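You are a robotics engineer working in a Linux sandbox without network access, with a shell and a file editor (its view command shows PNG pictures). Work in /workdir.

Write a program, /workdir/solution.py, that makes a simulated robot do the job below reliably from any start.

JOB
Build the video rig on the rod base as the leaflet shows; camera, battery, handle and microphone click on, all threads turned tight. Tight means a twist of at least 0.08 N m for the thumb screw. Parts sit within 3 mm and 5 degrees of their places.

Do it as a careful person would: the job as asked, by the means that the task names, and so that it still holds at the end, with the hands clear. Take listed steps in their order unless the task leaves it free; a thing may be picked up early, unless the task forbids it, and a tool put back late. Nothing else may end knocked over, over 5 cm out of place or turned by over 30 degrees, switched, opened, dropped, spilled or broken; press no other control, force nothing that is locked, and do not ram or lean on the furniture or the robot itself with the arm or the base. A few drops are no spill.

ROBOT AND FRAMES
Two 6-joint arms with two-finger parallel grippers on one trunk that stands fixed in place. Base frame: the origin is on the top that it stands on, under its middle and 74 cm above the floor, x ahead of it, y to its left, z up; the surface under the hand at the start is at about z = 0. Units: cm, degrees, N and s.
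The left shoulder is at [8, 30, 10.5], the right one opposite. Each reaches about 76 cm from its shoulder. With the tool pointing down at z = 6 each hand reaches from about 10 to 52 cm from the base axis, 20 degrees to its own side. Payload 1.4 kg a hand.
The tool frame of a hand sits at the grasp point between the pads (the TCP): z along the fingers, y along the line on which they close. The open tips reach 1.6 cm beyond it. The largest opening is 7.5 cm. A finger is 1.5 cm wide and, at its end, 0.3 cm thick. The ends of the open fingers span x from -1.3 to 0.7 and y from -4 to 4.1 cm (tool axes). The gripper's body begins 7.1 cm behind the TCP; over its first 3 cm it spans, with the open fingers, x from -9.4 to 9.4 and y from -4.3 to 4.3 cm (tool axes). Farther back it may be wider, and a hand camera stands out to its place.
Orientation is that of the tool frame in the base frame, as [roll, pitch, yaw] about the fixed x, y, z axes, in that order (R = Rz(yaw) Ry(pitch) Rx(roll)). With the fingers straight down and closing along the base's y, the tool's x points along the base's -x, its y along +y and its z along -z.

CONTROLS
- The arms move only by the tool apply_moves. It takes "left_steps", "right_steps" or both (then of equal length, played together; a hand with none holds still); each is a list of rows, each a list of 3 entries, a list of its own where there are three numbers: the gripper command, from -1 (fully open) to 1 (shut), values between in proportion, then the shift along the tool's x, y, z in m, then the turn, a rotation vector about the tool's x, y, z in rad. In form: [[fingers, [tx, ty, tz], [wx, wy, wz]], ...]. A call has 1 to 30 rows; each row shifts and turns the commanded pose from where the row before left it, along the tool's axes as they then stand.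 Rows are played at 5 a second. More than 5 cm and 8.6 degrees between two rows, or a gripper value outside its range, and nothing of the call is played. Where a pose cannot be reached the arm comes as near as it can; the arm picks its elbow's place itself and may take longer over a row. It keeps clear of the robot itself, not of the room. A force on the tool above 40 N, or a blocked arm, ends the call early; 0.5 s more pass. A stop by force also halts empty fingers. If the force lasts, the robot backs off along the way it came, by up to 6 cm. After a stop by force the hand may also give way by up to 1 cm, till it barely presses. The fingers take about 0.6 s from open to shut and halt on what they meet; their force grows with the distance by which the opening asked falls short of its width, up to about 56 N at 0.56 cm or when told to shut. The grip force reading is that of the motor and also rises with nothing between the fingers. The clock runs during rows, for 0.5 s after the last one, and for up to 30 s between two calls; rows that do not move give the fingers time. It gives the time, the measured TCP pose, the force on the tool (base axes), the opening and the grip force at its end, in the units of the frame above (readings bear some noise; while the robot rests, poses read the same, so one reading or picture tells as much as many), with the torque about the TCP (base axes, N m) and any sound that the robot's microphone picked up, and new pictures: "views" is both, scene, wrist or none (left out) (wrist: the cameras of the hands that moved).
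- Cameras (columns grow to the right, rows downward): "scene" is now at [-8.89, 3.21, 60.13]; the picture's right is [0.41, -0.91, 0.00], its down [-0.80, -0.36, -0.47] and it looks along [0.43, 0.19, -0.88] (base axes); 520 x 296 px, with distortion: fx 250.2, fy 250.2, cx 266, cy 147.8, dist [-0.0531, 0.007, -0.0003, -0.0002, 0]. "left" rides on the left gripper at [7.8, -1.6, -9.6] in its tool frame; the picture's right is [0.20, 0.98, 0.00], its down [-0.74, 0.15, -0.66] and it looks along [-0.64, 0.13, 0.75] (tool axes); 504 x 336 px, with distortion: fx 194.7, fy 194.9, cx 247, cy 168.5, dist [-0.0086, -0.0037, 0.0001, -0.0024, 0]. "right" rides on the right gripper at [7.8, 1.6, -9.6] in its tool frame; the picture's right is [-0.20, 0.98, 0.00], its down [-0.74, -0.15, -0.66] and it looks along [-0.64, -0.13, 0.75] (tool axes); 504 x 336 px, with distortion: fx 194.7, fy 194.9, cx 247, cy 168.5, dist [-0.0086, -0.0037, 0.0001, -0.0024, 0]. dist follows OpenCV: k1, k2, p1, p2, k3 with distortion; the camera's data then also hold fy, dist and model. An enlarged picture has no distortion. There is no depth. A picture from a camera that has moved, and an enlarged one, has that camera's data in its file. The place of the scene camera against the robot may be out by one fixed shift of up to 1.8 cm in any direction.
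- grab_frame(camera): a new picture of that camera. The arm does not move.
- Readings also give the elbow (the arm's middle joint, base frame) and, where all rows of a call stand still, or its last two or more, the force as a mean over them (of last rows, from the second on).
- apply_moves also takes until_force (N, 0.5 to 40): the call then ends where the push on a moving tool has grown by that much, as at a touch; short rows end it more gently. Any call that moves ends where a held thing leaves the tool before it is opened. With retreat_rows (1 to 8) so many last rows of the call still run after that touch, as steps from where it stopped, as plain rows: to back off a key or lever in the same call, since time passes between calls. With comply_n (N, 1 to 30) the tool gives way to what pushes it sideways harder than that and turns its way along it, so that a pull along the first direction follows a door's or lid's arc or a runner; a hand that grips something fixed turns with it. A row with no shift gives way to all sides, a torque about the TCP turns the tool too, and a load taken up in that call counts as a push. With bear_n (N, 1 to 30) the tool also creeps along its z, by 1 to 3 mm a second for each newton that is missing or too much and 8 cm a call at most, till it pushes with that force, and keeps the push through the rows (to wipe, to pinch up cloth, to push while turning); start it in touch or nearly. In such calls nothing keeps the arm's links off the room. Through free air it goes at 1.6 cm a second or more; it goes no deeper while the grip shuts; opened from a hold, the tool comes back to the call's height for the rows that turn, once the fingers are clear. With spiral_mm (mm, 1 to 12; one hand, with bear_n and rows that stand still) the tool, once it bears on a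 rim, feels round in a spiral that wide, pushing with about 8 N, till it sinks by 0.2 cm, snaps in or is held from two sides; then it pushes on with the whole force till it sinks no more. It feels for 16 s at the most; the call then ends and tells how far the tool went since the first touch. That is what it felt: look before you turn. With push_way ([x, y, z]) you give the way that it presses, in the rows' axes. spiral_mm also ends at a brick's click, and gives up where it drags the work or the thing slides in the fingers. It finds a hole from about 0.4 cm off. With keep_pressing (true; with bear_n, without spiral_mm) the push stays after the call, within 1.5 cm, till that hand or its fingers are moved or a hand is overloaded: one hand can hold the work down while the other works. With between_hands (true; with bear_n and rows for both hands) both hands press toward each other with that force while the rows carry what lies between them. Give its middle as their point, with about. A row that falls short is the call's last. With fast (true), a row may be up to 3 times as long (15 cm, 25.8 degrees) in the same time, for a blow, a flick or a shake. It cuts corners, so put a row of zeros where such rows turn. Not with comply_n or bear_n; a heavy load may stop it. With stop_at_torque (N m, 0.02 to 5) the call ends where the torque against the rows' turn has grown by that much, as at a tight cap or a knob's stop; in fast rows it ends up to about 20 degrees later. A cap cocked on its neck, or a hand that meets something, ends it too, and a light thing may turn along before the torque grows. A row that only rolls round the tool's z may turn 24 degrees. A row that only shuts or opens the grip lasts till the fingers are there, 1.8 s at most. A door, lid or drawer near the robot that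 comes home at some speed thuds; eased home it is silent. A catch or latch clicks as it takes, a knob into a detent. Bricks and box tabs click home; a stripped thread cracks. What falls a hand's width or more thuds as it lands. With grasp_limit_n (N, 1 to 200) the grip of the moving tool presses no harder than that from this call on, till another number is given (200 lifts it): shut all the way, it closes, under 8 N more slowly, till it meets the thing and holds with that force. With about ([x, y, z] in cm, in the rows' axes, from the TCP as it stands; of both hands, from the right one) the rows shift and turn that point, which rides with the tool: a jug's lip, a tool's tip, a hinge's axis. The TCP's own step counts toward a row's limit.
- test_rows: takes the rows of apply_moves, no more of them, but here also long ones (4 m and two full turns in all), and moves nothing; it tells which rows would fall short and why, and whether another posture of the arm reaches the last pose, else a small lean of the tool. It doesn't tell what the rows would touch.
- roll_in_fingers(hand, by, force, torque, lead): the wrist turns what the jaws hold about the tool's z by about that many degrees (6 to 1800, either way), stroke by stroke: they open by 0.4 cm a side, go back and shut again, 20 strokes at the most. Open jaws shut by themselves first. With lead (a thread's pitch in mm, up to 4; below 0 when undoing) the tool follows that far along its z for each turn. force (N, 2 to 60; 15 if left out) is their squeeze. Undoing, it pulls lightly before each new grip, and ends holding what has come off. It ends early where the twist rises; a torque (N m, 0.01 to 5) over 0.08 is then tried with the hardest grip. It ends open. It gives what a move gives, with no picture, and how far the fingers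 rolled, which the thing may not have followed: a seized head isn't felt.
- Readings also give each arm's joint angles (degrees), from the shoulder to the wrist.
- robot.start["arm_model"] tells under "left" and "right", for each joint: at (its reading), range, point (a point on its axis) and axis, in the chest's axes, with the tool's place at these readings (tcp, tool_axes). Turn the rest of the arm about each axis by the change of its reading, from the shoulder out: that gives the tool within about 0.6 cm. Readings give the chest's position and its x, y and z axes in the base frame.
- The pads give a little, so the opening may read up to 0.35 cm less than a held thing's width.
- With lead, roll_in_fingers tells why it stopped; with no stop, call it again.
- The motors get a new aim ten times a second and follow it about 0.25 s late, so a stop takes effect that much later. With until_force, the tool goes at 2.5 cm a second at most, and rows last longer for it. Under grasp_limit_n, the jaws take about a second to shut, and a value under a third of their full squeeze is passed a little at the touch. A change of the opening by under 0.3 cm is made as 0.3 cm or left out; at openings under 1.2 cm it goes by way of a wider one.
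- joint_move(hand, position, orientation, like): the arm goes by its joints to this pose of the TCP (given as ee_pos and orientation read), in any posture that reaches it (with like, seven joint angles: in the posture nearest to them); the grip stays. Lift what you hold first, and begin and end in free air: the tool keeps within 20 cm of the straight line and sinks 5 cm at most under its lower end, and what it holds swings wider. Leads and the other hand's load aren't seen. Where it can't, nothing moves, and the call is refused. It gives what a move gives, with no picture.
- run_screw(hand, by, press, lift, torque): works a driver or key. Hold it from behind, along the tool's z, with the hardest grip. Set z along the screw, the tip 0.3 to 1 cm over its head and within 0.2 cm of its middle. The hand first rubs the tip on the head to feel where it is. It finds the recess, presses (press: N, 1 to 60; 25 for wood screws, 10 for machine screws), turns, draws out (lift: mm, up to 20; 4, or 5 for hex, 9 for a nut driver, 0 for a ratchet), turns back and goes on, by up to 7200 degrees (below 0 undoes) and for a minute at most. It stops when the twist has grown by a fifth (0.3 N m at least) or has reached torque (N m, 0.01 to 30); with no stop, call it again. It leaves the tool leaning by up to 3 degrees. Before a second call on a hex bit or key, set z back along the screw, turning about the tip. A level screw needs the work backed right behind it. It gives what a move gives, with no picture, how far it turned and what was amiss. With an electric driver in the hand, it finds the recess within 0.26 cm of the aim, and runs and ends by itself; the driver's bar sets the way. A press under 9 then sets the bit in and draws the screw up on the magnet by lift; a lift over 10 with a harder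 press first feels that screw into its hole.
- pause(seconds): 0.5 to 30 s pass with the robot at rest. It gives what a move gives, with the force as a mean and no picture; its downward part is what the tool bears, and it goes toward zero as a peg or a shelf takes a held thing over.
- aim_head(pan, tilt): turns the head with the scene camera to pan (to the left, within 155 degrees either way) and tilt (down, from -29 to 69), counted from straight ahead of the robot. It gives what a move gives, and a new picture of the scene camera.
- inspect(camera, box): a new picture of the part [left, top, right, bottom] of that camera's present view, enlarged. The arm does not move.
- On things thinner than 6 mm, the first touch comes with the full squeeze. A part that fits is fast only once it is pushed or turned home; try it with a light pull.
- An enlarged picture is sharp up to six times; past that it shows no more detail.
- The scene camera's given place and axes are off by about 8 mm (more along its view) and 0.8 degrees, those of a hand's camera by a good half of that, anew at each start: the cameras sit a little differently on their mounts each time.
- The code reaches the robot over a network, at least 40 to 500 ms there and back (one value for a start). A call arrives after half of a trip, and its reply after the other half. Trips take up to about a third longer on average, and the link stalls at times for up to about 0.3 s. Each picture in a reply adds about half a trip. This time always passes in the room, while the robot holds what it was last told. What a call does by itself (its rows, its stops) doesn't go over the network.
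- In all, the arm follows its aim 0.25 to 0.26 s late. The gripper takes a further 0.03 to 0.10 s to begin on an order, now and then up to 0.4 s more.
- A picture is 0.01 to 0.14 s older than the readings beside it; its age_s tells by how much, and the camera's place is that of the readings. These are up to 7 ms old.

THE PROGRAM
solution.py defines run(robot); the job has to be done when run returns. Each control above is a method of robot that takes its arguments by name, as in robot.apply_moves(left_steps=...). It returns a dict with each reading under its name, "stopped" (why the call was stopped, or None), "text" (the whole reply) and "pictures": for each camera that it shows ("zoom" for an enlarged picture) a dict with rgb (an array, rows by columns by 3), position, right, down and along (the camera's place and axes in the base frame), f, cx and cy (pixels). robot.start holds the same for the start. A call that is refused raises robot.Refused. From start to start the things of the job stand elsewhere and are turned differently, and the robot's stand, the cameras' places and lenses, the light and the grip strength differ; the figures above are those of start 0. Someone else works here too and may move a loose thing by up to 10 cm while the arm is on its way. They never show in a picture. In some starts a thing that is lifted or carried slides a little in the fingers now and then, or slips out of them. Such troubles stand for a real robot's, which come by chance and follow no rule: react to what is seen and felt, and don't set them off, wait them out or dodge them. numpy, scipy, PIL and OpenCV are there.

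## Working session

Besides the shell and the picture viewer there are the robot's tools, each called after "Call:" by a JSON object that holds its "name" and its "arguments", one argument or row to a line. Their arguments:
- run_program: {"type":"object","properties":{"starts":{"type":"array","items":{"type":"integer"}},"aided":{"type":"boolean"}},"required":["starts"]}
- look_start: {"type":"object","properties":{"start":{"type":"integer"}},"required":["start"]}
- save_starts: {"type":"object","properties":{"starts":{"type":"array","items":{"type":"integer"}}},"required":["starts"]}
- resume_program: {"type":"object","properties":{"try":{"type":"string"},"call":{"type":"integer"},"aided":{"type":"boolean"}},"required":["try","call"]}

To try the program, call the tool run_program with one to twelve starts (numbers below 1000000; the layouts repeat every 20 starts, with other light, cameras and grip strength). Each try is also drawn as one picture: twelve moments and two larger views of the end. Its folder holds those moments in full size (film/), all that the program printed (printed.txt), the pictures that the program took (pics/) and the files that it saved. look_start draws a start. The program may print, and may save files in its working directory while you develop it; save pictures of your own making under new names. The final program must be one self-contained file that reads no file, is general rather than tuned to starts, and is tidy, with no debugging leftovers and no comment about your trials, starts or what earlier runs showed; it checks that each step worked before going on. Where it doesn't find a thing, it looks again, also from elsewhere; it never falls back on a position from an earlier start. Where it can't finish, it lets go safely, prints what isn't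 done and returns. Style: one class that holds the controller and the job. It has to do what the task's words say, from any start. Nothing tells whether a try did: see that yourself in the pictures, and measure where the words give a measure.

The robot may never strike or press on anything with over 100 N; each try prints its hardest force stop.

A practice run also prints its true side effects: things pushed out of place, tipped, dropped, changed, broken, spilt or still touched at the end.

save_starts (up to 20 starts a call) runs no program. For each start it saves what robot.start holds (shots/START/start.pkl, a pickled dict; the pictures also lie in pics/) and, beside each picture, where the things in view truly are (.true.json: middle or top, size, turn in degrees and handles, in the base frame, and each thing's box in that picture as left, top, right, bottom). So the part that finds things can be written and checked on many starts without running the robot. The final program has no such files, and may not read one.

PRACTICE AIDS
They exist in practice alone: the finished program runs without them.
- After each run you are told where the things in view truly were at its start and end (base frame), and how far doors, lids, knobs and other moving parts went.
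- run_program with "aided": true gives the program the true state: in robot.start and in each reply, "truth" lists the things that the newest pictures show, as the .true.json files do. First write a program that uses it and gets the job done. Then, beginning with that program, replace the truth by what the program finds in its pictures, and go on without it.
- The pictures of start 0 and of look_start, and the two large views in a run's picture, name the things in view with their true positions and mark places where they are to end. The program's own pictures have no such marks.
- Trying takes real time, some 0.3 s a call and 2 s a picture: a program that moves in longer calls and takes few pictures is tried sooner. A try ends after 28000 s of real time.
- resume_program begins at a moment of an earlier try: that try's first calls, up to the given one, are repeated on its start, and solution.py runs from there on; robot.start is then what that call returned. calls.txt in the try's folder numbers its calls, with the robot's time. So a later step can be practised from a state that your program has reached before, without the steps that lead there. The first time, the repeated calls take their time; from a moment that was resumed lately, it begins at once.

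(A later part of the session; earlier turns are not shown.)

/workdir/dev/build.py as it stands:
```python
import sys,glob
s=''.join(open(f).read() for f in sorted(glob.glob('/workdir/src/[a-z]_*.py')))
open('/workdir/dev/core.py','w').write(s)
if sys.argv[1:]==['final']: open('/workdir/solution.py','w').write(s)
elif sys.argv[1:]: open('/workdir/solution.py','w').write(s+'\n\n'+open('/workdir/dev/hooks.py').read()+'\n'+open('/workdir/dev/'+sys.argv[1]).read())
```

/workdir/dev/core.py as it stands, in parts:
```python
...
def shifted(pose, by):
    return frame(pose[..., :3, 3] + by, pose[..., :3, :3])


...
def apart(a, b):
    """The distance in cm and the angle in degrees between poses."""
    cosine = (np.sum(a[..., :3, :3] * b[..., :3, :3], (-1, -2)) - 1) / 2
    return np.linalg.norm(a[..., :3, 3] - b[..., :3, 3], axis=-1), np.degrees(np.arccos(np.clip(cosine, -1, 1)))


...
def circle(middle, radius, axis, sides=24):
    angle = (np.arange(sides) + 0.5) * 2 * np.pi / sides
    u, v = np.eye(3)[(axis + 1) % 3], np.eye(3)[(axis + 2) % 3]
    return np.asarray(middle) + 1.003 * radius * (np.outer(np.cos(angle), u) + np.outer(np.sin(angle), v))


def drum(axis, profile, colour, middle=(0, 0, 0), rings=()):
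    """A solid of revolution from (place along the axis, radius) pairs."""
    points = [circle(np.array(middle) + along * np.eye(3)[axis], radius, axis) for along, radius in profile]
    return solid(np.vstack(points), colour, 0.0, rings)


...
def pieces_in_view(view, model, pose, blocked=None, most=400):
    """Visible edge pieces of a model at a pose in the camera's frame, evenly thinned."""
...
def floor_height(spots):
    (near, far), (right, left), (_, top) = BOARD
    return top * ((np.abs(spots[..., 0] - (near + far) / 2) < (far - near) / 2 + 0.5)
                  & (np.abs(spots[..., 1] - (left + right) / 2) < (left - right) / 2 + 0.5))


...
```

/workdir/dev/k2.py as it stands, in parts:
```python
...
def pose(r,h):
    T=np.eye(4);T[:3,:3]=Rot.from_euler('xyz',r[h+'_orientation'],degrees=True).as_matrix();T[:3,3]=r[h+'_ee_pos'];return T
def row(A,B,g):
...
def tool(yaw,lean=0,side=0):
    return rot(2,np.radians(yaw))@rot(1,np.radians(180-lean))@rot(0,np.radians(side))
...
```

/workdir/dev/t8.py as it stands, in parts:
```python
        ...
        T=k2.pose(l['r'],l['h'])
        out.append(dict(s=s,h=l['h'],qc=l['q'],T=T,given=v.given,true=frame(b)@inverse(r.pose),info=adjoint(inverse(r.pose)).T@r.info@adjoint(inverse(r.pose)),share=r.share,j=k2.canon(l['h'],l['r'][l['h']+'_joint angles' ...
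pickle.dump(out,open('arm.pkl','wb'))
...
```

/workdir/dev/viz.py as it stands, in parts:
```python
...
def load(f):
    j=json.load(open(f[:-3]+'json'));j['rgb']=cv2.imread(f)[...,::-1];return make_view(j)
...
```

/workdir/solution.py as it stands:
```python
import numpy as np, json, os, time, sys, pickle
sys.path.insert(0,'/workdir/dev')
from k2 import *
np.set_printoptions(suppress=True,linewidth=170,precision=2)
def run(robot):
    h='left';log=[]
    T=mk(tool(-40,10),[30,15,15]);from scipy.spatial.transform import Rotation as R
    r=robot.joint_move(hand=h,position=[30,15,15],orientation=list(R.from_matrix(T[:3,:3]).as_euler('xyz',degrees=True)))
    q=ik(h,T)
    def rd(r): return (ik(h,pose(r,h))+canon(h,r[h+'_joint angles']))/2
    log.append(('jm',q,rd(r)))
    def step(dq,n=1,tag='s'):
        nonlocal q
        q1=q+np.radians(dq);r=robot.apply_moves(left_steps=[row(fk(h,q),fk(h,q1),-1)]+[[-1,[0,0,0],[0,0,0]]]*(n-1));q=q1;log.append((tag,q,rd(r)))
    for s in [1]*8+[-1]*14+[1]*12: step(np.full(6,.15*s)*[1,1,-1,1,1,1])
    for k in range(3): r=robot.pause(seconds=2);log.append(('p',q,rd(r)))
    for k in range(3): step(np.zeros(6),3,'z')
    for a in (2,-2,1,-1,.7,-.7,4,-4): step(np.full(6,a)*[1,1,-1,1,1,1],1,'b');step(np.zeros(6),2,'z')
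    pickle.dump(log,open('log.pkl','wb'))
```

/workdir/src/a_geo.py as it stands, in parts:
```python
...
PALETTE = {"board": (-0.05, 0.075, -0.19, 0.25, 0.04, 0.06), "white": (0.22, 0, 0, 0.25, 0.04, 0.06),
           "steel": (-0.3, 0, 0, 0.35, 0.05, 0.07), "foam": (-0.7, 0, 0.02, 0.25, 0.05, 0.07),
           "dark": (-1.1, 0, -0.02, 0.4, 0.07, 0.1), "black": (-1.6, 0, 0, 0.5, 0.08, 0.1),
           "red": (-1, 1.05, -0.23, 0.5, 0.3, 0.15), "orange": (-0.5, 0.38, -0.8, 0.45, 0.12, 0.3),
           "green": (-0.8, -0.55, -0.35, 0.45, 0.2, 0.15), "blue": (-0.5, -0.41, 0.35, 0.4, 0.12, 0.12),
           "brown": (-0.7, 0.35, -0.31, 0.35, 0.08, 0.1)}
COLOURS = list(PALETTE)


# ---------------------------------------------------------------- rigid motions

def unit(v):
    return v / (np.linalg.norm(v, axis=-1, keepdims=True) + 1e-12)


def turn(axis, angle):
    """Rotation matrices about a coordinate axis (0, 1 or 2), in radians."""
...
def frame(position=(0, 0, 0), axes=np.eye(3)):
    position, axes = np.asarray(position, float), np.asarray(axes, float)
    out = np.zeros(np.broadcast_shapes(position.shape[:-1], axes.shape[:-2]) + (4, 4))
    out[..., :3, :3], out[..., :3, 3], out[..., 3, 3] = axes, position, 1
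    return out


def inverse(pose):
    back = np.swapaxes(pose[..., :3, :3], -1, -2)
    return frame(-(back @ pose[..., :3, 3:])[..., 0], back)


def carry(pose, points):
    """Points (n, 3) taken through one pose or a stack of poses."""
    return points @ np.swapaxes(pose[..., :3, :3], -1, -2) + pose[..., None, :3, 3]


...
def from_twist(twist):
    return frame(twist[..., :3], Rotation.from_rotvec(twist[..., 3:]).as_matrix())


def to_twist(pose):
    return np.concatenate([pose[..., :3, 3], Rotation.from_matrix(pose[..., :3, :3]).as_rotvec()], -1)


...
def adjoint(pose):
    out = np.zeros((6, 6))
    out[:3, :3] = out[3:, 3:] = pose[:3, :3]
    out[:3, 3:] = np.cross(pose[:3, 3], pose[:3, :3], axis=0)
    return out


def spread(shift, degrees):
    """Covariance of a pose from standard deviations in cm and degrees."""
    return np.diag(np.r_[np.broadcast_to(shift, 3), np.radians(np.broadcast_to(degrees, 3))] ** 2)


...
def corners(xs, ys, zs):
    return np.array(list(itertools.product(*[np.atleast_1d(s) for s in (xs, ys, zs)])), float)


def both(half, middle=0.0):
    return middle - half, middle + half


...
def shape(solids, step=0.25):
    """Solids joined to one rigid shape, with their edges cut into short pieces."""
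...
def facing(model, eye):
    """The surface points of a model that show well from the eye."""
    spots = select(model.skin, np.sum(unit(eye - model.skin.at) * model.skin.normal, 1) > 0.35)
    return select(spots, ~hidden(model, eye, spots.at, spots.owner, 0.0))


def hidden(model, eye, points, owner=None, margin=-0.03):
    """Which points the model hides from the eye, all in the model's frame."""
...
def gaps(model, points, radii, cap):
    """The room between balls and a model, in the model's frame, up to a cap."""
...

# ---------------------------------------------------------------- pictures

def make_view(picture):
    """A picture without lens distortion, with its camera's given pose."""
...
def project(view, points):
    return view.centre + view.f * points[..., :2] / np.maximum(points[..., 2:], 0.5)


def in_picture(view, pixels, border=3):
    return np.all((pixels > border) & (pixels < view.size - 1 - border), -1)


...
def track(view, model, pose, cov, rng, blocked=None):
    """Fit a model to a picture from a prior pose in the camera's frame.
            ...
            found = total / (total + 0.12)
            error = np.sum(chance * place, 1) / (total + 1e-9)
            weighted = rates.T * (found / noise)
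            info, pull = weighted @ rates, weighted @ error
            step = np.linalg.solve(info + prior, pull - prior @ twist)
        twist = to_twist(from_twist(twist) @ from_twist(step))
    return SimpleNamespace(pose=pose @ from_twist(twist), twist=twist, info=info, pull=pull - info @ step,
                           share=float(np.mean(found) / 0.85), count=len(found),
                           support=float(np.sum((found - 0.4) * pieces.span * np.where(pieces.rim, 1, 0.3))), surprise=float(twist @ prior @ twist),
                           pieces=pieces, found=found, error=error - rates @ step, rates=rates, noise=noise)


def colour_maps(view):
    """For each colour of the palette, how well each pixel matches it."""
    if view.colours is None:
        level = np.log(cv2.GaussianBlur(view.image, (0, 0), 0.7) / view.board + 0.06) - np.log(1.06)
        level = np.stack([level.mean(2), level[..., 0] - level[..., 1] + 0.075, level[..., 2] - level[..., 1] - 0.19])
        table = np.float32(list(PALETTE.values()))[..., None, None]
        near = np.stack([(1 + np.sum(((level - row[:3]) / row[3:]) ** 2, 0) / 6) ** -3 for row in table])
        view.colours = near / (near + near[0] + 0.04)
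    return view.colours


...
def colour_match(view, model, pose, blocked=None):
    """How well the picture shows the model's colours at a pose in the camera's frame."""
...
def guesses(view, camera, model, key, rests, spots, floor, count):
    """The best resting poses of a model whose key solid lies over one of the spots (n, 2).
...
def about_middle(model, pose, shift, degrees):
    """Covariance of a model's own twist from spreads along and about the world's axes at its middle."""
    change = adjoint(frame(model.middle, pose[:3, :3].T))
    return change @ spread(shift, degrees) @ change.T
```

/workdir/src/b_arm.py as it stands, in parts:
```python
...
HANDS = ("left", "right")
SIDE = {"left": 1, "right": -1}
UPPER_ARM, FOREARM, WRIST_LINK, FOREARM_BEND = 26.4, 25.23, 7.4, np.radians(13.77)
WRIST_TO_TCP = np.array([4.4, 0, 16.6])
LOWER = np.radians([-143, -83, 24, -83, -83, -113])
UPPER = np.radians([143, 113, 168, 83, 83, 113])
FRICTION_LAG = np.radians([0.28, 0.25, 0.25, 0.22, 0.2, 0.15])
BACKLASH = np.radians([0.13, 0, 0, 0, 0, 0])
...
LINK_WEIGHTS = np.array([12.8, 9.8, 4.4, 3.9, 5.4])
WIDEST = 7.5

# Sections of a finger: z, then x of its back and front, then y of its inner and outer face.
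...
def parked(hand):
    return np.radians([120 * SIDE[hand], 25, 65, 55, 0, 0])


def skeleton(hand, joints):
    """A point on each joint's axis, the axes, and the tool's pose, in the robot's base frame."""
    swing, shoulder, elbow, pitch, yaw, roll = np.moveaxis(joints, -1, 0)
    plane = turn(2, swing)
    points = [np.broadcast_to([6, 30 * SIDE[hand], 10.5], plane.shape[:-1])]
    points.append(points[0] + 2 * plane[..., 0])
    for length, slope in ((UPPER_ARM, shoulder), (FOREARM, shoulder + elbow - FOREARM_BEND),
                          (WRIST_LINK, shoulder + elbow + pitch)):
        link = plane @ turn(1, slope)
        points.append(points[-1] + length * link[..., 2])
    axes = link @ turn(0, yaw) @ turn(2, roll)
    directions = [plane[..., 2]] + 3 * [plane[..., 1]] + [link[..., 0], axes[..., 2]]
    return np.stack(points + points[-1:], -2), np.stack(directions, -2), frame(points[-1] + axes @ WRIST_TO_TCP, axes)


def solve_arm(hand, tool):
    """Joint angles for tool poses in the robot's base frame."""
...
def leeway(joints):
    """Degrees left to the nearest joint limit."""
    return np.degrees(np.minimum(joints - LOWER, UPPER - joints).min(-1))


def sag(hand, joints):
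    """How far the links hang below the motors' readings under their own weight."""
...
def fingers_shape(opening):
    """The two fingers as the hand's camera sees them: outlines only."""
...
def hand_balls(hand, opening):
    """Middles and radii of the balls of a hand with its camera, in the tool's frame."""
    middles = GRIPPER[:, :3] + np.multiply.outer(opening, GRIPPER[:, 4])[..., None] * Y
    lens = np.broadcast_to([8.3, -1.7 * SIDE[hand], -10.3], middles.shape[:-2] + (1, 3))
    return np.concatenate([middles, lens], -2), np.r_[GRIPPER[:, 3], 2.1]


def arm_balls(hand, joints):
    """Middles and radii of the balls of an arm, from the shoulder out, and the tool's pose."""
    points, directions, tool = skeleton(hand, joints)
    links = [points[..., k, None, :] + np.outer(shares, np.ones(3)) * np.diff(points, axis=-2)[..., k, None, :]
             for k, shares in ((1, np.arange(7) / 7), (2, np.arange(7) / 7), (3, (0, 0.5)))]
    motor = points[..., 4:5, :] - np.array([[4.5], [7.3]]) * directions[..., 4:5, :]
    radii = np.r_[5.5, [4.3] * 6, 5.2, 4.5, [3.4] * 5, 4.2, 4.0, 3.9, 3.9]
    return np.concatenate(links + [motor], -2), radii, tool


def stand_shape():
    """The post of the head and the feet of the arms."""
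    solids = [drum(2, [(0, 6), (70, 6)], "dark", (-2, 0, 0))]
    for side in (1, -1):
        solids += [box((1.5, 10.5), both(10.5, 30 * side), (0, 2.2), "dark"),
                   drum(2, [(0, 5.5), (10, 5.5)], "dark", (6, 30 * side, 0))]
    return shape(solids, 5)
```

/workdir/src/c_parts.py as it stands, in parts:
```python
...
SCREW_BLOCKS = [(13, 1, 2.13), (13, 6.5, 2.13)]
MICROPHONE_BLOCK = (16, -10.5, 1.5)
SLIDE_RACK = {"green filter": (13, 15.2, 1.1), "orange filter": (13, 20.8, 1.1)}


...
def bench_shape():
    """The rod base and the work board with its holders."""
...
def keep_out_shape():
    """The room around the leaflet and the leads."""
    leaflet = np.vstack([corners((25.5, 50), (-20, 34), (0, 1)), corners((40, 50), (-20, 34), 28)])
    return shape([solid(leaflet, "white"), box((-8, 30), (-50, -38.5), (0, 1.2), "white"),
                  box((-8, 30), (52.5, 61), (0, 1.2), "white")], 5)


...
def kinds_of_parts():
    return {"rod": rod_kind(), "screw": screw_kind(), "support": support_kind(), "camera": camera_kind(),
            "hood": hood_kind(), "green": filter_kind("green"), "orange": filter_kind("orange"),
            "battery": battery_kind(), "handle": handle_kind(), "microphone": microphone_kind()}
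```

```bash
cd /workdir; cat > src/d_belief.py <<'E'


# ---------------------------------------------------------------- the controller

class RigBuilder:
    """Keeps one joint estimate of the arms, cameras and parts, and builds the rig with it."""

    def __init__(self, robot):
        self.robot = robot
        self.rng = np.random.default_rng(0)
        self.kinds = kinds_of_parts()
        self.bench, self.stand, self.keep_out = bench_shape(), stand_shape(), keep_out_shape()
        self.furniture = shape([part for part in self.bench.solids if part.colour != "board"], 5)
        self.slots, self.parents, self.values, self.cov = {}, {}, {}, np.zeros((0, 0))
        self.parts, self.placed, self.board, self.motors = {}, {}, {}, {}
        self.lenses = dict(robot.start["pictures"])
        self.lag = {hand: np.zeros(6) for hand in HANDS}
        self.grip = {hand: -1.0 for hand in HANDS}
        self.margin = 4.0
        self.note(robot.start)
        self.add("stand", "bench", np.eye(4), spread([2, 2, 0.3], [0.8, 0.8, 2]))
        for hand in HANDS:
            mount = inverse(self.tool_reading(hand)) @ make_view(self.lenses[hand]).given
            self.add(hand + " arm", "stand", np.zeros(6), np.radians(1.6) ** 2 * np.eye(6))
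            self.add(hand, hand + " arm", np.eye(4), GIVE)
            self.add(hand + " camera", hand, mount, spread([0.3, 0.3, 0.7], 0.5))

    # ------------------------------------------------------------ the estimate

    def add(self, name, parent, value, cov):
        """Enter a pose on its parent, or an arm's joint offsets, in the estimate."""
        if name not in self.slots:
            self.slots[name] = slice(len(self.cov), len(self.cov) + 6)
            self.cov = np.pad(self.cov, (0, 6))
        slot = self.slots[name]
        self.cov[slot] = self.cov[:, slot] = 0
        self.cov[slot, slot] = cov
        self.parents[name], self.values[name] = parent, value

    def locate(self, name):
        """A pose in the world, and the rates at which the estimate's errors twist it."""
        if name == "bench":
            return np.eye(4), np.zeros((6, len(self.cov)))
        pose, rates = self.locate(self.parents[name])
        step, own = self.values[name], np.eye(6)
        if step.ndim == 1:
            hand = name.split()[0]
            points, axes, step = skeleton(hand, self.joints(hand))
            own = np.vstack([(np.cross(axes, step[:3, 3] - points) @ step[:3, :3]).T, (axes @ step[:3, :3]).T])
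        rates = adjoint(inverse(step)) @ rates
        rates[:, self.slots[name]] += own
        return pose @ step, rates

    def pose(self, name):
        return self.locate(name)[0]

    def relation(self, name, base):
        """One pose as seen from another, with its rates."""
        (pose, rates), (origin, origin_rates) = self.locate(name), self.locate(base)
        seen = inverse(origin) @ pose
        return seen, rates - adjoint(inverse(seen)) @ origin_rates

    def attach(self, name, parent):
        """From now on the part rides on another parent."""
        change = np.eye(len(self.cov))
        self.values[name], change[self.slots[name]] = self.relation(name, parent)
        self.cov = change @ self.cov @ change.T
        self.parents[name] = parent

    def doubt(self, name, shift, degrees):
        """Allow for a part having moved by about so much."""
        slot = self.slots[name]
        self.cov[slot, slot] += about_middle(self.model(name), self.pose(name), shift, degrees)

    def absorb(self, rates, info, pull):
        """Take in a measurement of a twist, given in information form."""
        cross = self.cov @ rates.T
        gain = cross @ np.linalg.inv(np.eye(6) + info @ rates @ cross)
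        change = gain @ pull
        self.cov -= gain @ info @ cross.T
        self.cov = (self.cov + self.cov.T) / 2
        for name, slot in self.slots.items():
            value = self.values[name]
            self.values[name] = value + change[slot] if value.ndim == 1 else value @ from_twist(change[slot])

    def note(self, reply):
        """Take in the readings of a reply."""
        self.reply = reply
        for hand in HANDS:
            angles = np.radians(reply[hand + "_joint angles"])[[0, 1, 3, 4, 5, 6]] - [0, 0, 0, 0, np.pi / 2, 0]
            angles[[0, 4, 5]] *= -SIDE[hand]
            motors = (angles + solve_arm(hand, self.tool_reading(hand))) / 2
            if hand in self.slots:
                kept, slot = np.exp(-np.linalg.norm(motors - self.motors[hand]) / 0.5), self.slots[hand]
                self.values[hand] = from_twist(kept * to_twist(self.values[hand]))
                self.cov[slot] *= kept
                self.cov[:, slot] *= kept
                self.cov[slot, slot] += (1 - kept ** 2) * GIVE
            self.motors[hand] = motors
        return reply

    def tool_reading(self, hand):
        axes = Rotation.from_euler("xyz", self.reply[hand + "_orientation"], degrees=True).as_matrix()
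        return frame(self.reply[hand + "_ee_pos"], axes)

    def opening(self, hand):
        return self.reply[hand + "_grip_width"]

    def joints(self, hand):
        """The true angles of an arm's joints."""
        play = BACKLASH * np.clip(2 * self.lag[hand] / FRICTION_LAG, -1, 1)
        return self.motors[hand] + self.values[hand + " arm"] + sag(hand, self.motors[hand]) - play

    def joints_for(self, hand, tools):
        return solve_arm(hand, inverse(self.values["stand"]) @ tools @ inverse(self.values[hand]))

    def model(self, name):
        if name in HANDS:
            return fingers_shape(self.opening(name))
        return self.bench if name == "bench" else self.parts[name].model

    def held(self, hand):
        return next((name for name in self.parts if self.parents[name] == hand), None)

    def loose(self):
        return [name for name in self.parts if self.parents[name] == "bench" and name not in self.placed.values()]

    # ------------------------------------------------------------ seeing

    def take(self, camera, points=None, zoom=6.0):
        """A picture of a camera, enlarged around points of the world if there are any."""
        if points is None:
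            picture = self.robot.grab_frame(camera=camera)["pictures"][camera]
        else:
            lens = self.lenses[camera]
            size = np.array(np.shape(lens["rgb"])[1::-1])
            seen = carry(inverse(self.pose(camera + " camera")), points)
            rays = (seen[:, :2] / np.maximum(seen[:, 2:], 1)).clip(-1.5, 1.5)
            square = np.sum(rays ** 2, 1, keepdims=True)
            bent = rays * (1 + lens["dist"][0] * square + lens["dist"][1] * square ** 2)
            pixels = (lens["f"] * bent + [lens["cx"], lens["cy"]]).clip(0, size)
            half = size / 2 * np.clip(np.max(1.15 * np.ptp(pixels, axis=0) / size), 1 / zoom, 0.98)
            middle = np.clip((pixels.min(0) + pixels.max(0)) / 2, half + 1, size - half - 1)
            edges = [int(round(edge)) for edge in np.r_[middle - half, middle + half]]
            picture = self.robot.inspect(camera=camera, box=edges)["pictures"]["zoom"]
        view = make_view(picture)
        view.camera, view.board = camera, self.board.get(camera)
        return view

    def balls(self, hand):
        """The balls of an arm and its hand in the world, as they stand now."""
        arm, arm_radii, _ = arm_balls(hand, self.joints(hand))
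        middles, radii = hand_balls(hand, self.opening(hand))
        return np.vstack([carry(self.values["stand"], arm), carry(self.pose(hand), middles)]), np.r_[arm_radii, radii]

    def screen(self, camera, name):
        """A test for which points, in a camera's frame, lie behind the arms or behind other things."""
        eye = self.pose(camera + " camera")
        middles, radii = (np.concatenate(column) for column in zip(*map(self.balls, HANDS)))
        middles = carry(inverse(eye), middles)
        reach = np.linalg.norm(middles, axis=1)
        radii = radii + 0.05 + 0.004 * reach
        ahead = (reach > 6) & (name not in HANDS)
        middles, radii, reach = middles[ahead], radii[ahead], reach[ahead]
        others = [(self.model(other), inverse(self.pose(other)) @ eye) for other in ["bench", *self.parts] if other != name]

        def blocked(points):
            rays, distance = unit(points), np.linalg.norm(points, axis=1)
            along = rays @ middles.T
            inside = radii ** 2 - reach ** 2 + along ** 2
            out = np.any((inside > 0) & (along > 0) & (along - np.sqrt(inside.clip(0)) < distance[:, None]), 1)
            for model, into in others:
                out |= hidden(model, into[:3, 3], carry(into, points - 0.25 * rays), None, 0.05)
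            return out
        return blocked

    def observe(self, view, name, least=0.6, tries=1):
        """Fit a known thing to a picture and, if it shows well enough, take that in."""
        seen, rates = self.relation(name, view.camera + " camera")
        model, blocked = self.model(name), self.screen(view.camera, name)
        cov = rates @ self.cov @ rates.T + about_middle(model, seen, 0.05, 0.3)
        fits = [track(view, model, seen, cov, self.rng, blocked) for _ in range(tries)]
        fit = max((fit for fit in fits if fit), key=lambda fit: fit.support - fit.surprise, default=None)
        if fit is None or fit.count < 20 or fit.share < least or fit.surprise > 30:
            return None
        soften = np.linalg.inv(np.eye(6) + fit.info @ about_middle(model, seen, 0.02, 0.1))
        self.absorb(rates, soften @ fit.info, soften @ (fit.info @ fit.twist + fit.pull))
        return fit

    def shows(self, camera, name):
        """The share of a part's near side that a camera can see."""
        seen, model = self.relation(name, camera + " camera")[0], self.model(name)
        points = carry(seen, facing(model, inverse(seen)[:3, 3]).at)
        view = SimpleNamespace(f=self.lenses[camera]["f"], size=np.array(np.shape(self.lenses[camera]["rgb"])[1::-1]))
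        view.centre = view.size / 2
        return float(np.mean(in_picture(view, project(view, points)) & ~self.screen(camera, name)(points)))

    def outline_of(self, name, grow=0.0):
        points = carry(self.pose(name), self.model(name).points)
        return np.vstack([points + grow * way for way in (X, -X, Y, -Y)])

    def learn_board(self, view):
        """Take the board's colour in this camera as the reference for all other colours."""
        points = carry(inverse(self.pose(view.camera + " camera")), corners(np.arange(-9, 20), np.arange(-34, 48), 0.85))
        points = points[in_picture(view, project(view, points))]
        column, row = project(view, points[~self.screen(view.camera, None)(points)]).astype(int).T
        view.board = self.board[view.camera] = np.median(view.image[row, column], 0)

    # ------------------------------------------------------------ finding things

    def aim_head(self, pan, tilt):
        before = self.lenses["scene"]
        self.lenses["scene"] = self.note(self.robot.aim_head(pan=pan, tilt=tilt))["pictures"]["scene"]
        view = make_view(self.lenses["scene"])
        error = inverse(make_view(before).given) @ self.values["scene camera"] if "scene camera" in self.slots else np.eye(4)
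        self.add("scene camera", "stand", view.given @ error, spread(1.3, 0.9))
        view.camera = "scene"
        return view

    def tiles(self):
        """Two enlarged scene pictures that cover the work area."""
        return [self.take("scene", corners((-12, 22), both(19, y), 2), 2.0) for y in (-15, 29)]

    def find_bench(self):
        spots = corners(np.arange(14, 48, 0.6), np.arange(-48, 48, 0.6), 0)
        for pan, tilt in ((0, 55), (-20, 52), (20, 52)):
            view = self.aim_head(pan, tilt)
            pixels = project(view, carry(inverse(view.given), spots))
            column, row = pixels[in_picture(view, pixels)].astype(int).T
            colours = view.image[row, column]
            warmth = np.log((colours[:, 1] + 20) / (colours[:, 2] + 20))
            view.board = np.median(colours[warmth > np.percentile(warmth, 60)], 0)
            fits = [track(view, self.bench, inverse(view.given) @ pose, spread(1.3, [1, 1, 2]), self.rng)
                    for _, pose in 2 * guesses(view, view.given, self.bench, 0, [-Z], spots[:, :2], lambda _: 0, 2)]
            fit = max((fit for fit in fits if fit), key=lambda fit: fit.support, default=None)
            if fit is None or fit.share < 0.45:
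                continue
            found = view.given @ fit.pose
            self.values["stand"] = inverse(frame(found[:3, 3] * [1, 1, 0], turn(2, np.arctan2(found[1, 0], found[0, 0]))))
            self.values["scene camera"] = inverse(fit.pose @ self.values["stand"])
            views = self.tiles()
            if all([self.observe(tile, "bench", 0.45, 2) for tile in views]):
                self.learn_board(view)
                return
        raise RuntimeError("the rod base was not found")

    def mask_known(self, view):
        """Rule out the colours of what has been found already, where it lies in the picture."""
        view.colours = None
        maps, back = colour_maps(view), inverse(self.pose(view.camera + " camera"))
        for name in ["bench", *self.parts]:
            seen = back @ self.pose(name)
            for part in self.model(name).solids:
                points = carry(seen, part.points + part.rounding * np.sign(part.points - part.middle))
                if part.colour != "board" and points[:, 2].min() > 2:
                    rim = cv2.convexHull(np.round(project(view, points)).astype(np.int32))
                    for colour in next(group for group in LOOK_ALIKES if part.colour in group):
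                        cv2.fillConvexPoly(maps[COLOURS.index(colour)], rim, 0.1)

    def clashes(self, kind, pose, skip=None):
        """Whether a part at this pose would lie inside something else."""
        points = carry(pose, kind.hull)
        return any(np.mean(gaps(model, carry(inverse(at), points), np.zeros(len(points)), 0.1) < -0.15) > 0.12
                   for model, at in self.obstacles([skip])[2:])

    def identify(self, view, name, near, reach):
        """Look for a part within reach of a point of the world, and enter it if it is clearly there."""
        kind, eye = self.kinds[PARTS[name]], self.pose(view.camera + " camera")
        self.mask_known(view)
        steps = np.arange(-reach, reach + 0.1, 0.3)
        poses = [pose for _, pose in guesses(view, eye, kind.model, kind.key, kind.rests + kind.falls,
                                             corners(steps, steps, 0)[:, :2] + near[:2], floor_height, 10)
                 if not self.clashes(kind, pose)]
        poses += [seat for seat in SEATS.get(PARTS[name], []) if np.linalg.norm(seat[:2, 3] - near[:2]) < reach + 2]
        blocked, best = self.screen(view.camera, name), (0, None)
        for pose in poses:
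            fit = track(view, kind.model, inverse(eye) @ pose, about_middle(kind.model, pose, *RESTING), self.rng, blocked)
            if fit is not None and fit.count > 25 and fit.share > 0.68:
                colour = colour_match(view, kind.model, fit.pose, blocked)
                if colour > (0.4 if PARTS[name] == "rod" else 0.55) and fit.support * colour ** 2 > best[0]:
                    best = fit.support * colour ** 2, eye @ fit.pose
        if best[1] is None:
            return False
        self.add(name, "bench", best[1], about_middle(kind.model, best[1], *RESTING))
        self.parts[name] = kind
        self.observe(view, name)
        return True

    def search(self, views, names):
        """Look for parts all over some pictures, and check each likely place in an enlarged one."""
        spots = corners(np.arange(-26, 28, 0.4), np.arange(-48, 60, 0.4), 0)[:, :2]
        for name in names:
            kind, likely = self.kinds[PARTS[name]], []
            for view in views:
                view.board = self.board[view.camera]
                self.mask_known(view)
                eye, blocked = self.pose(view.camera + " camera"), self.screen(view.camera, name)
                likely += [(score, pose, view.camera) for score, pose in
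                           guesses(view, eye, kind.model, kind.key, kind.rests + kind.falls, spots, floor_height, 6)
                           if not self.clashes(kind, pose)]
                likely += [(0.9 * colour_match(view, kind.model, inverse(eye) @ seat, blocked) ** 2, seat, view.camera)
                           for seat in SEATS.get(PARTS[name], [])]
            tried = []
            for score, pose, camera in sorted(likely, key=lambda entry: -entry[0]):
                near = carry(pose, kind.model.solids[kind.key].middle[None])[0]
                if score < 0.12 or len(tried) == 3 or any(np.linalg.norm(near - other) < 2 for other in tried):
                    continue
                tried.append(near)
                zoom = self.take(camera, carry(pose, 1.3 * (kind.model.points - kind.model.middle) + kind.model.middle),
                                 6.0 if camera == "scene" else 3.0)
                if self.identify(zoom, name, near, min(3.0, 0.6 * kind.model.radius + 0.3)):
                    break

    def missing(self):
        return [name for name in PARTS if name not in self.parts]
E
python3 - <<'E'
import re
p='/workdir/src/a_geo.py';s=open(p).read()
s=s.replace('''COLOURS = list(PALETTE)
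''','''COLOURS = list(PALETTE)
LOOK_ALIKES = [("white", "steel"), ("foam", "dark", "black", "steel"), ("red", "brown"), ("orange", "brown"),
               ("brown", "red", "orange"), ("green",), ("blue",)]
''')
s=s.replace('''support=float(np.sum((found - 0.4) * pieces.span * np.where(pieces.rim, 1, 0.3))), surprise=float(twist @ prior @ twist),
                           pieces=pieces, found=found, error=error - rates @ step, rates=rates, noise=noise)''','''support=float(np.sum((found - 0.4) * pieces.span * np.where(pieces.rim, 1, 0.3))),
                           surprise=float(twist @ prior @ twist), pieces=pieces, found=found)''')
s=s.replace("view.colours = near / (near + near[0] + 0.04)","view.colours = np.ascontiguousarray(near / (near + near[0] + 0.04), np.float32)")
open(p,'w').write(s)
p='/workdir/src/b_arm.py';s=open(p).read()
s=s.replace("WIDEST = 7.5\n","GIVE = spread(0.06, 0.12)\nWIDEST = 7.5\n")
s=s.replace('''    motor = points''','''    links[1] = links[1] + np.cross(links[1][..., 1:2, :] - links[1][..., :1, :], directions[..., 2:3, :]) * FOREARM_ARCH
    motor = points''')
s=s.replace("WRIST_TO_TCP =","FOREARM_ARCH = np.array([[0], [0.8], [1.3], [1.1], [0.8], [0.5], [0.3]])\nWRIST_TO_TCP =")
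open(p,'w').write(s)
p='/workdir/src/c_parts.py';s=open(p).read()
s=s.replace('''SLIDE_RACK = {"green filter": (13, 15.2, 1.1), "orange filter": (13, 20.8, 1.1)}
''','''
# Where parts can stand in their holders.
SEATS = {"green": [frame((13, 15.2, 1.1))], "orange": [frame((13, 20.8, 1.1))],
         "screw": [frame((x, y, top + 0.34)) for x, y, top in SCREW_BLOCKS],
         "microphone": [frame(MICROPHONE_BLOCK, turn(2, yaw)) for yaw in (0, np.pi)]}

# Each part and its kind, in the order in which they are told apart best.
PARTS = {"green filter": "green", "orange filter": "orange", "camera": "camera", "hood": "hood", "battery": "battery",
         "handle": "handle", "lens support": "support", "microphone": "microphone", "rod 1": "rod", "rod 2": "rod",
         "thumb screw 1": "screw", "thumb screw 2": "screw"}
RESTING = (0.3, 0.3, 0.1), (6, 6, 7)
''')
open(p,'w').write(s)
E
python3 - <<'E'
import json,glob
for s in range(20):
    T=json.load(open(glob.glob(f'/workdir/shots/{s}/pics/*scene*.true.json')[0]))['things']
    o=[t for t in T if 'orange f' in t['name']]
    if not o: continue
    b=[o[0]['centre'][0]-13,o[0]['centre'][1]-20.8]
    print(s,[(t['name'][-4:],round(t['centre'][0]-b[0],1),round(t['centre'][1]-b[1],1),t['centre'][2],t['yaw'],t['tilt']) for t in T if any(k in t['name'] for k in ('micro','screw','handle','battery')) and t['tilt']<60])
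E
```

```text
0 []
1 [('ndle', 7.0, -20.0, 3.8, -90.0, 0)]
2 []
3 []
4 []
5 [('ndle', 7.0, -20.0, 3.8, -90.0, 0)]
6 []
7 []
8 [('ndle', 7.0, -20.0, 3.8, -90.0, 0)]
9 [('hone', 16.0, -11.1, 3.3, -90.0, 0)]
10 [('hone', 20.7, -15.0, 1.7, -87.0, 59)]
11 [('hone', 21.6, 8.0, 1.7, -77.0, 59)]
12 []
13 []
14 []
15 []
16 []
17 []
18 []
19 [('tery', 7.0, -31.0, 4.6, -90.0, 0)]
```

```bash
cd /workdir; python3 - <<'E'
p='/workdir/src/b_arm.py';s=open(p).read()
s=s.replace("[[0], [0.8], [1.3], [1.1], [0.8], [0.5], [0.3]]","[[0], [1.3], [1.2], [0.95], [0.7], [0.47], [0.24]]")
s=s.replace('''drum(2, [(0, 5.5), (10, 5.5)], "dark", (6, 30 * side, 0))''','''drum(2, [(0, 5.5), (7, 5.5)], "dark", (6, 30 * side, 0))''')
s=s.replace('''def skeleton(hand, joints):''','''def raised(joints):
    """The same swing and roll with the hand held high."""
    return joints * [1, 0, 0, 0, 0, 1] + np.radians([0, 10, 70, 65, 0, 0])


def skeleton(hand, joints):''')
open(p,'w').write(s)
E
cat > src/e_move.py <<'E'

    # ------------------------------------------------------------ moving

    def obstacles(self, skip=()):
        fixed = [(self.stand, self.values["stand"]), (self.keep_out, np.eye(4)), (self.furniture, np.eye(4))]
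        return fixed + [(kind.model, self.values[name]) for name, kind in self.parts.items()
                        if name not in skip and self.parents[name] == "bench"]

    def room(self, hand, joints, opening, skip=(), load=None, cap=1.0):
        """The least room around an arm, its hand and the points of its load, for each posture."""
        arm, arm_radii, tools = arm_balls(hand, joints)
        arm, tools = carry(self.values["stand"], arm), self.values["stand"] @ tools @ self.values[hand]
        middles, radii = hand_balls(hand, opening)
        points, radii = carry(tools, middles), radii + 0.12 * np.minimum(radii, 3)
        if load is not None:
            points, radii = np.concatenate([points, carry(tools, load)], 1), np.r_[radii, np.zeros(len(load))]
        coarse = (radii > 1) | (np.arange(len(radii)) % 8 == 0)
        other, other_radii = self.balls(HANDS[hand == "left"])
        other = np.concatenate([arm[:, :10], np.broadcast_to(other[other_radii > 2], (len(arm), sum(other_radii > 2), 3))], 1)
        between = np.linalg.norm(points[:, coarse, None] - other[:, None], axis=3)
        least = (between - radii[coarse, None] - np.r_[arm_radii[:10], other_radii[other_radii > 2]]).min((1, 2))
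        points = np.concatenate([points, arm[:, 3:]], 1)
        radii = np.broadcast_to(np.r_[radii, arm_radii[3:] + 0.3], points.shape[:2])
        room = np.minimum(points[..., 2] - radii - floor_height(points), cap)
        for model, pose in self.obstacles(skip):
            near = np.sum((points - carry(pose, model.middle[None])[0]) ** 2, 2) < (model.radius + radii + cap) ** 2
            room[near] = np.minimum(room[near], gaps(model, carry(inverse(pose), points[near]), radii[near], cap))
        return np.minimum(room.min(1), least)

    def load(self, hand):
        name = self.held(hand)
        return None if name is None else carry(self.values[name], self.parts[name].hull)

    def route(self, hand, goal):
        """Postures that lead to a goal clear of everything."""
        ends, load = np.array([self.joints(hand), goal]), self.load(hand)
        end_tools = skeleton(hand, ends)[2]

        def room(joints):
            return self.room(hand, joints, self.opening(hand), (), load, self.margin + 0.1)
        allowed = np.minimum(0.7 * room(ends), room(ends) - 0.05)

        def free(joints):
            distance, angle = apart(skeleton(hand, joints)[2][:, None], end_tools)
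            return room(joints) >= np.minimum((allowed + 0.12 * (distance + angle / 8)).min(1), self.margin)
        blend, height = self.rng.uniform(-0.15, 1.15, (250, 1)).clip(0, 1), self.rng.uniform(0, 1.2, (250, 1))
        nodes = ends[0] + blend * (ends[1] - ends[0])
        nodes = nodes + height * (raised(nodes) - nodes) + 0.2 * self.rng.standard_normal(nodes.shape)
        lifted = [solve_arm(hand, shifted(end_tools @ frame(-back * Z), up * Z))
                  for back, up in ((0, 3), (3, 0), (6, 0), (0, 7), (4, 4), (0, 12))]
        nodes = np.vstack([*lifted, raised(ends), nodes]).clip(LOWER, UPPER)
        wrist = skeleton(hand, nodes)[0][:, 4] - [6, 30 * SIDE[hand], 0]
        nodes = np.vstack([ends, nodes[free(nodes) & (wrist[:, 0] * np.cos(nodes[:, 0]) + wrist[:, 1] * np.sin(nodes[:, 0]) > 8)]])
        costs = np.linalg.norm((nodes[:, None] - nodes) * [1, 1, 0.8, 0.5, 0.5, 0.3], axis=2) + 0.1
        checked = set()
        for _ in range(400):
            before = dijkstra(costs, indices=1, return_predecessors=True)[1]
            path = [0]
            while before[path[-1]] >= 0:
                path.append(before[path[-1]])
            if path[-1] != 1:
                break
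            for a, b in set(zip(path, path[1:])) - checked:
                if not free(np.linspace(nodes[a], nodes[b], int(40 * costs[a, b]))).all():
                    costs[a, b] = costs[b, a] = 0
                    break
                checked.add((a, b))
            else:
                return nodes[path]
        raise RuntimeError(f"no clear way for the {hand} arm")

    def rows(self, hand, path, insist=False):
        """Rows that take the arm through true postures against its friction, and the motors' last aim."""
        lag, anchor = self.lag[hand], self.joints(hand)
        aims = [self.motors[hand] + lag]
        for joints in path:
            moving, way = np.abs(joints - anchor) > np.radians(0.03), np.sign(joints - anchor)
            lag = np.where(moving, way * np.maximum(FRICTION_LAG, insist * way * lag), lag)
            anchor = np.where(moving, joints, anchor)
            motors = anchor - self.values[hand + " arm"]
            aims.append(motors - sag(hand, motors) + lag + BACKLASH * np.clip(2 * lag / FRICTION_LAG, -1, 1))
        tools = skeleton(hand, np.array(aims))[2]
        steps = to_twist(inverse(tools[:-1]) @ tools[1:])
        return [[self.grip[hand], (step[:3] / 100).tolist(), step[3:].tolist()] for step in steps], aims[-1]

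    def play(self, hand, rows, aim, **options):
        """Play rows; gives why they were stopped, or None."""
        stopped = self.note(self.robot.apply_moves(**{hand + "_steps": rows}, **options))["stopped"]
        self.lag[hand] = np.zeros(6) if stopped else (aim - self.motors[hand]).clip(-0.05, 0.05)
        return stopped

    def drive(self, hand, path, insist=False):
        for first in range(0, len(path), 30):
            stopped = self.play(hand, *self.rows(hand, path[first:first + 30], insist))
            if stopped:
                raise RuntimeError(f"the {hand} arm was stopped: {stopped}")

    def glide(self, hand, postures):
        """Go through postures by the joints, easing in and out of each leg."""
        path = []
        for a, b in zip(postures, postures[1:]):
            tools = skeleton(hand, np.linspace(a, b, 21))[2]
            distance, angle = apart(tools[:-1], tools[1:])
            shares = np.linspace(0, 1, int(20 * 1.5 * max(distance.max() / 4, angle.max() / 7)) + 3)[1:, None]
            path += list(a + (3 * shares ** 2 - 2 * shares ** 3) * (b - a))
        self.drive(hand, np.array(path))

    def travel(self, hand, joints):
        """Go to a posture through free air, with the other arm out of the way."""
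        self.park(HANDS[hand == "left"])
        self.glide(hand, self.route(hand, joints))

    def park(self, hand):
        if np.abs(self.joints(hand) - parked(hand)).max() > 0.2:
            self.glide(hand, self.route(hand, parked(hand)))

    def line(self, hand, tool, step):
        """Postures along the straight way to a pose of the tool."""
        now = self.pose(hand)
        distance, angle = apart(now, tool)
        shares = np.linspace(0, 1, int(max(distance, angle / 4) / step) + 2)[1:, None]
        path = self.joints_for(hand, now @ from_twist(shares * to_twist(inverse(now) @ tool)))
        if leeway(path).min() < -4:
            raise RuntimeError(f"out of the {hand} arm's reach")
        return path

    def slide(self, hand, tool, step=0.8):
        self.drive(hand, self.line(hand, tool, step))

    def settle(self, hand, tool, tolerance=0.06, points=np.zeros((1, 3))):
        """Nudge the joints till these points of the tool are where they should be."""
        for _ in range(6):
            if np.linalg.norm(carry(self.pose(hand), points) - carry(tool, points), axis=1).max() < tolerance:
                break
            self.drive(hand, self.joints_for(hand, tool[None]), insist=True)

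    def set_fingers(self, hand, opening, **options):
        self.grip[hand] = float(np.clip(1 - 2 * opening / WIDEST, -1, 1))
        return self.play(hand, [[self.grip[hand], [0, 0, 0], [0, 0, 0]]], self.motors[hand] + self.lag[hand], **options)

    def peer(self, hand, point, reach, toward=None, avoid=()):
        """Bring a hand's camera to look at a point from about this far, and give the posture."""
        yaw, lean, side = np.radians(corners(np.arange(-180, 180, 15), np.arange(-45, 61, 15), (-25, 0, 25))).T
        tools = frame(axes=turn(2, yaw) @ turn(1, np.pi - lean) @ turn(0, side))
        mount = self.values[hand + " camera"]
        gaze = unit(mount[:3, 2] - 0.3 * mount[:3, 1])
        tools[:, :3, 3] = point - tools[:, :3, :3] @ (mount[:3, 3] + reach * gaze)
        joints = self.joints_for(hand, tools)
        tools, joints = tools[leeway(joints) > 3], joints[leeway(joints) > 3]
        costs = 4 * np.linalg.norm(tools[:, :3, :3] @ gaze - (-Z if toward is None else unit(toward)), axis=1)
        costs += 0.3 * np.linalg.norm(joints - self.joints(hand), axis=1)
        for other in avoid:
            costs += 6 * np.exp(-np.linalg.norm(joints - other, axis=1))
        costs[self.room(hand, joints, self.opening(hand), (), self.load(hand), 5.0) < self.margin + 0.5] = np.inf
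        if not np.isfinite(costs).any():
            return None
        self.travel(hand, joints[costs.argmin()])
        return joints[costs.argmin()]

    def calibrate(self, hand):
        """Learn the arm's errors from looks at the rod base in different postures."""
        used, seen = [], 0
        for point, reach in (((2, 6, 3), 32), ((0, 0, 3), 27), ((6, 8, 2), 26), ((0, -3, 3), 25), ((0, 5, 3), 24),
                             ((3, 3, 3), 30), ((5, 0, 3), 28), ((0, 0, 3), 34)):
            joints = self.peer(hand, np.array(point) + 3 * SIDE[hand] * Y, reach, None, used)
            if joints is None:
                continue
            used.append(joints)
            view = self.take(hand)
            if self.observe(view, "bench", 0.55, 1 if seen else 4):
                seen += 1
                self.observe(view, hand, 0.6, 2)
                self.learn_board(view)
                if seen == 5:
                    return
        if seen < 2:
            raise RuntimeError(f"the {hand} hand's camera did not find the rod base")
E
cat > src/g_job.py <<'E'

    # ------------------------------------------------------------ the job

    def prepare(self):
        """Clear the view, find everything and learn the arms' errors."""
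        for hand in HANDS:
            now = self.joints(hand)
            self.glide(hand, [now, raised(now), raised(parked(hand)), parked(hand)])
        self.find_bench()
        self.search(self.tiles(), self.missing())
        for hand in HANDS:
            self.calibrate(hand)
        self.margin = 1.5
E
cat > dev/hooks.py <<'E'
import pickle, os, time, sys, glob
np.set_printoptions(suppress=True, linewidth=170, precision=2)
class Tap:
    def __init__(s, robot):
        s.r, s.n, s.log, s.start, s.Refused, s.truth, s.pics = robot, 0, [], robot.start, robot.Refused, {}, 0
        s.keep(robot.start)
    def keep(s, r):
        for t in r.get('truth') or []:
            if 'centre' in t: s.truth.setdefault(t['name'], []).append(t)
    def __getattr__(s, name):
        def call(**k):
            r = getattr(s.r, name)(**k); s.n += 1; s.pics += len(r.get('pictures') or {})
            s.log.append((s.n, name, k, {a: b for a, b in r.items() if a not in ('pictures',)}))
            s.keep(r); s.last = r
            return r
        return call
def overlay(view, items, label, size=420):
    im = np.uint8(255 * (view.image.clip(0, 255) / 255) ** .7)
    im = cv2.resize(im, None, fx=2, fy=2, interpolation=cv2.INTER_CUBIC)[..., ::-1].copy()
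    for px, f in items:
        for p, k in zip(px, f):
            cv2.circle(im, tuple(np.int32(((p + .5) * 2 - .5) * 8)), 10, (255, 255, 0) if k < 0 else (0, 255, 0) if k > .5 else (255, 0, 255), -1, cv2.LINE_AA, 3)
    cv2.putText(im, label[:70], (4, 22), 0, .7, (255, 0, 0), 2, cv2.LINE_AA)
    return im
class Dev(RigBuilder):
    verbose = 1
    def __init__(s, robot, resume=None):
        tap = Tap(robot); os.makedirs('ov', exist_ok=True); os.makedirs('ck', exist_ok=True)
        s.out = open('log.txt', 'w', buffering=1); s.t0 = time.time()
        if resume:
            d = pickle.load(open(resume, 'rb')); tap.n = d.pop('n'); s.__dict__.update(d); s.robot = tap
            s.kinds = kinds_of_parts(); s.parts = {n: s.kinds[PARTS[n]] for n in s.parts}
            s.bench, s.stand, s.keep_out = bench_shape(), stand_shape(), keep_out_shape()
            s.furniture = shape([p for p in s.bench.solids if p.colour != "board"], 5)
        else: RigBuilder.__init__(s, tap)
    def log(s, *a): print(f"[{s.robot.n} {s.reply['t']:.0f}s {time.time()-s.t0:.0f}r]", *a, file=s.out)
    def checkpoint(s, tag):
        d = {k: v for k, v in s.__dict__.items() if k not in ('robot', 'kinds', 'bench', 'stand', 'keep_out', 'furniture', 'out', 't0')}
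        d['parts'] = list(s.parts); d['n'] = s.robot.n
        pickle.dump(d, open(f'ck/{s.robot.n}.pkl', 'wb')); s.log('CHECKPOINT', tag)
    def finish_log(s):
        pickle.dump(s.robot.log, open('calls.pkl', 'wb')); s.log('END pics', s.robot.pics)
    def take(s, *a, **k):
        v = RigBuilder.take(s, *a, **k); v.n = s.robot.n; v.items = []; v.label = f'{v.n} {v.camera}'; return v
    def observe(s, view, name, *a, **k):
        cam = view.camera + ' camera'; before = s.relation(name, cam)[0]; m = s.model(name)
        fit = RigBuilder.observe(s, view, name, *a, **k)
        after = s.relation(name, cam)[0]
        d = np.linalg.norm(carry(after, m.middle[None]) - carry(before, m.middle[None]))
        if not hasattr(view, 'items'): view.items = []; view.n = s.robot.n; view.label = ''
        if fit:
            pc = pieces_in_view(view, m, after, s.screen(view.camera, name)); off = np.abs(np.sum((project(view, carry(after, fit.pieces.at)) - project(view, carry(fit.pose, fit.pieces.at))) * fit.pieces.normal, 1)).mean()
            s.log(f'  see {view.camera}:{name} share {fit.share:.2f} n {fit.count} surprise {fit.surprise:.1f} moved {d:.2f}cm {apart(before, after)[1]:.1f}deg off {off:.1f}px')
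            view.items.append((project(view, carry(after, fit.pieces.at)), fit.found))
        else:
            pc = pieces_in_view(view, m, after, s.screen(view.camera, name))
            s.log(f'  see {view.camera}:{name} FAILED n {len(pc.at)}'); view.items.append((pc.pixel, np.full(len(pc.at), -1)))
        view.label += f' {name}' + ('' if fit else '!')
        cv2.imwrite(f'ov/{view.n:04d}.jpg', overlay(view, view.items, view.label))
        return fit
    def identify(s, view, name, near, reach):
        ok = RigBuilder.identify(s, view, name, near, reach)
        s.log('identify', name, np.array(near), ok, to_twist(s.pose(name)) if ok else '')
        if not ok: cv2.imwrite(f'ov/{view.n:04d}.jpg', overlay(view, [], f'{view.n} no {name}'))
        return ok
    def play(s, hand, rows, aim, **o):
        st = RigBuilder.play(s, hand, rows, aim, **o); r = s.reply
        extra = [l for l in r['text'].split('\n') if not l.startswith(('t:', 'left_', 'right_', 'chest', 'head'))]
        if s.verbose > 1 or st or o or extra: s.log('  play', hand, len(rows), o, 'lag', np.degrees(aim - s.motors[hand]), 'F', r[hand + '_contact_force'], 'w', r[hand + '_grip_width'], st, extra)
        return st
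    def settle(s, hand, tool, tolerance=0.06, points=np.zeros((1, 3))):
        n = s.robot.n; err = lambda: np.linalg.norm(carry(s.pose(hand), points) - carry(tool, points), axis=1).max(); e0 = err()
        RigBuilder.settle(s, hand, tool, tolerance, points); s.log(f'  settle {e0:.2f}->{err():.2f} in {s.robot.n-n}')
    def route(s, hand, goal):
        t = time.time(); p = RigBuilder.route(s, hand, goal); s.log(f'  route {hand} {len(p)} nodes {time.time()-t:.1f}s to', np.degrees(goal).round()); return p
E
cat > dev/x1.py <<'E'
def run(robot):
    j=Dev(robot)
    try:
        j.prepare(); j.checkpoint('prepared')
        print('missing',j.missing())
        for h in HANDS: j.log(h,np.degrees(j.values[h+' arm']),to_twist(j.values[h+' camera']))
        j.log('stand',to_twist(j.values['stand']))
    finally: j.finish_log()
E
cat > dev/ov.py <<'E'
import sys,glob,cv2,numpy as np
run=glob.glob(f'/workdir/runs/{sys.argv[1]}*')[0];a=sys.argv[2:]
fs=sorted(glob.glob(run+'/ov/*.jpg'));num=lambda f:int(f[-8:-4])
sel=[]
for x in a:
    if '-' in x: lo,hi=map(int,x.split('-'));sel+=[f for f in fs if lo<=num(f)<=hi]
    else: sel+=[f for f in fs if num(f)==int(x)]
n=len(sel);cols=1 if n==1 else 2 if n<=4 else 3 if n<=9 else 4;w=min(1040,1500//cols);h=w*2//3
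M=np.zeros((h*((n+cols-1)//cols),w*cols,3),np.uint8)
for k,f in enumerate(sel):
    i=cv2.imread(f);s=min(w/i.shape[1],h/i.shape[0]);i=cv2.resize(i,None,fx=s,fy=s,interpolation=cv2.INTER_AREA)[:h,:w];M[k//cols*h:k//cols*h+i.shape[0],k%cols*w:k%cols*w+i.shape[1]]=i
cv2.imwrite('/tmp/ov.png',M);print(n,'pictures')
E
python3 dev/build.py x1.py; cd dev; cat > t14.py <<'E'
from core import *
import pickle,time,glob
np.set_printoptions(suppress=True,linewidth=170,precision=2)
class Fake:
    def __init__(s,n,D): s.start=pickle.load(open(f'/workdir/shots/{n}/start.pkl','rb'));s.D=D;s.k=0
    def aim_head(s,**k):
        r=dict(s.start);r['pictures']={'scene':s.D['full']};return r
    def inspect(s,camera,box):
        s.k+=1;return {'pictures':{'zoom':s.D['tiles'][(s.k-1)%2]}}
for f in sorted(glob.glob('/workdir/runs/019*/log.pkl')):
    D=pickle.load(open(f,'rb'));n=int(f.split('start')[1].split('/')[0])
    j=RigBuilder(Fake(n,D));j.joints=lambda h:parked(h);t=time.time()
    j.find_bench();print(n,D['b'],inverse(j.values['stand'])[:3,3],to_twist(j.values['stand'])[3:]*57,j.board,time.time()-t)
t=time.time();j.margin=4;print(j.room('left',np.array([raised(parked('left')),np.radians([-30,20,80,70,0,0])]),7.5,cap=5),time.time()-t)
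j.park=lambda h:0;j.glide=lambda h,p:print(np.degrees(p))
t=time.time();print(j.peer('left',np.array([2,9,3.]),32),time.time()-t)
t=time.time();print(j.peer('right',np.array([2,3,3.]),32),time.time()-t)
E
python3 t14.py
```

```text
Traceback (most recent call last):
  File "/workdir/dev/t14.py", line 13, in <module>
    j.find_bench();print(n,D['b'],inverse(j.values['stand'])[:3,3],to_twist(j.values['stand'])[3:]*57,j.board,time.time()-t)
    ~~~~~~~~~~~~^^
  File "/workdir/dev/core.py", line 1030, in find_bench
    for _, pose in 2 * guesses(view, view.given, self.bench, 0, [-Z], spots[:, :2], lambda _: 0, 2)]
                       ~~~~~~~^^^^^^^^^^^^^^^^^^^^^^^^^^^^^^^^^^^^^^^^^^^^^^^^^^^^^^^^^^^^^^^^^^^^^
  File "/workdir/dev/core.py", line 443, in guesses
    places = np.c_[spots, floor(spots) + anchor @ tipped[2] - lowest(model, tipped)]
             ~~~~~^^^^^^^^^^^^^^^^^^^^^^^^^^^^^^^^^^^^^^^^^^^^^^^^^^^^^^^^^^^^^^^^^^
ValueError: all the input array dimensions except for the concatenation axis must match exactly, but along dimension 0, the array at index 0 has size 9120 and the array at index 1 has size 1
```

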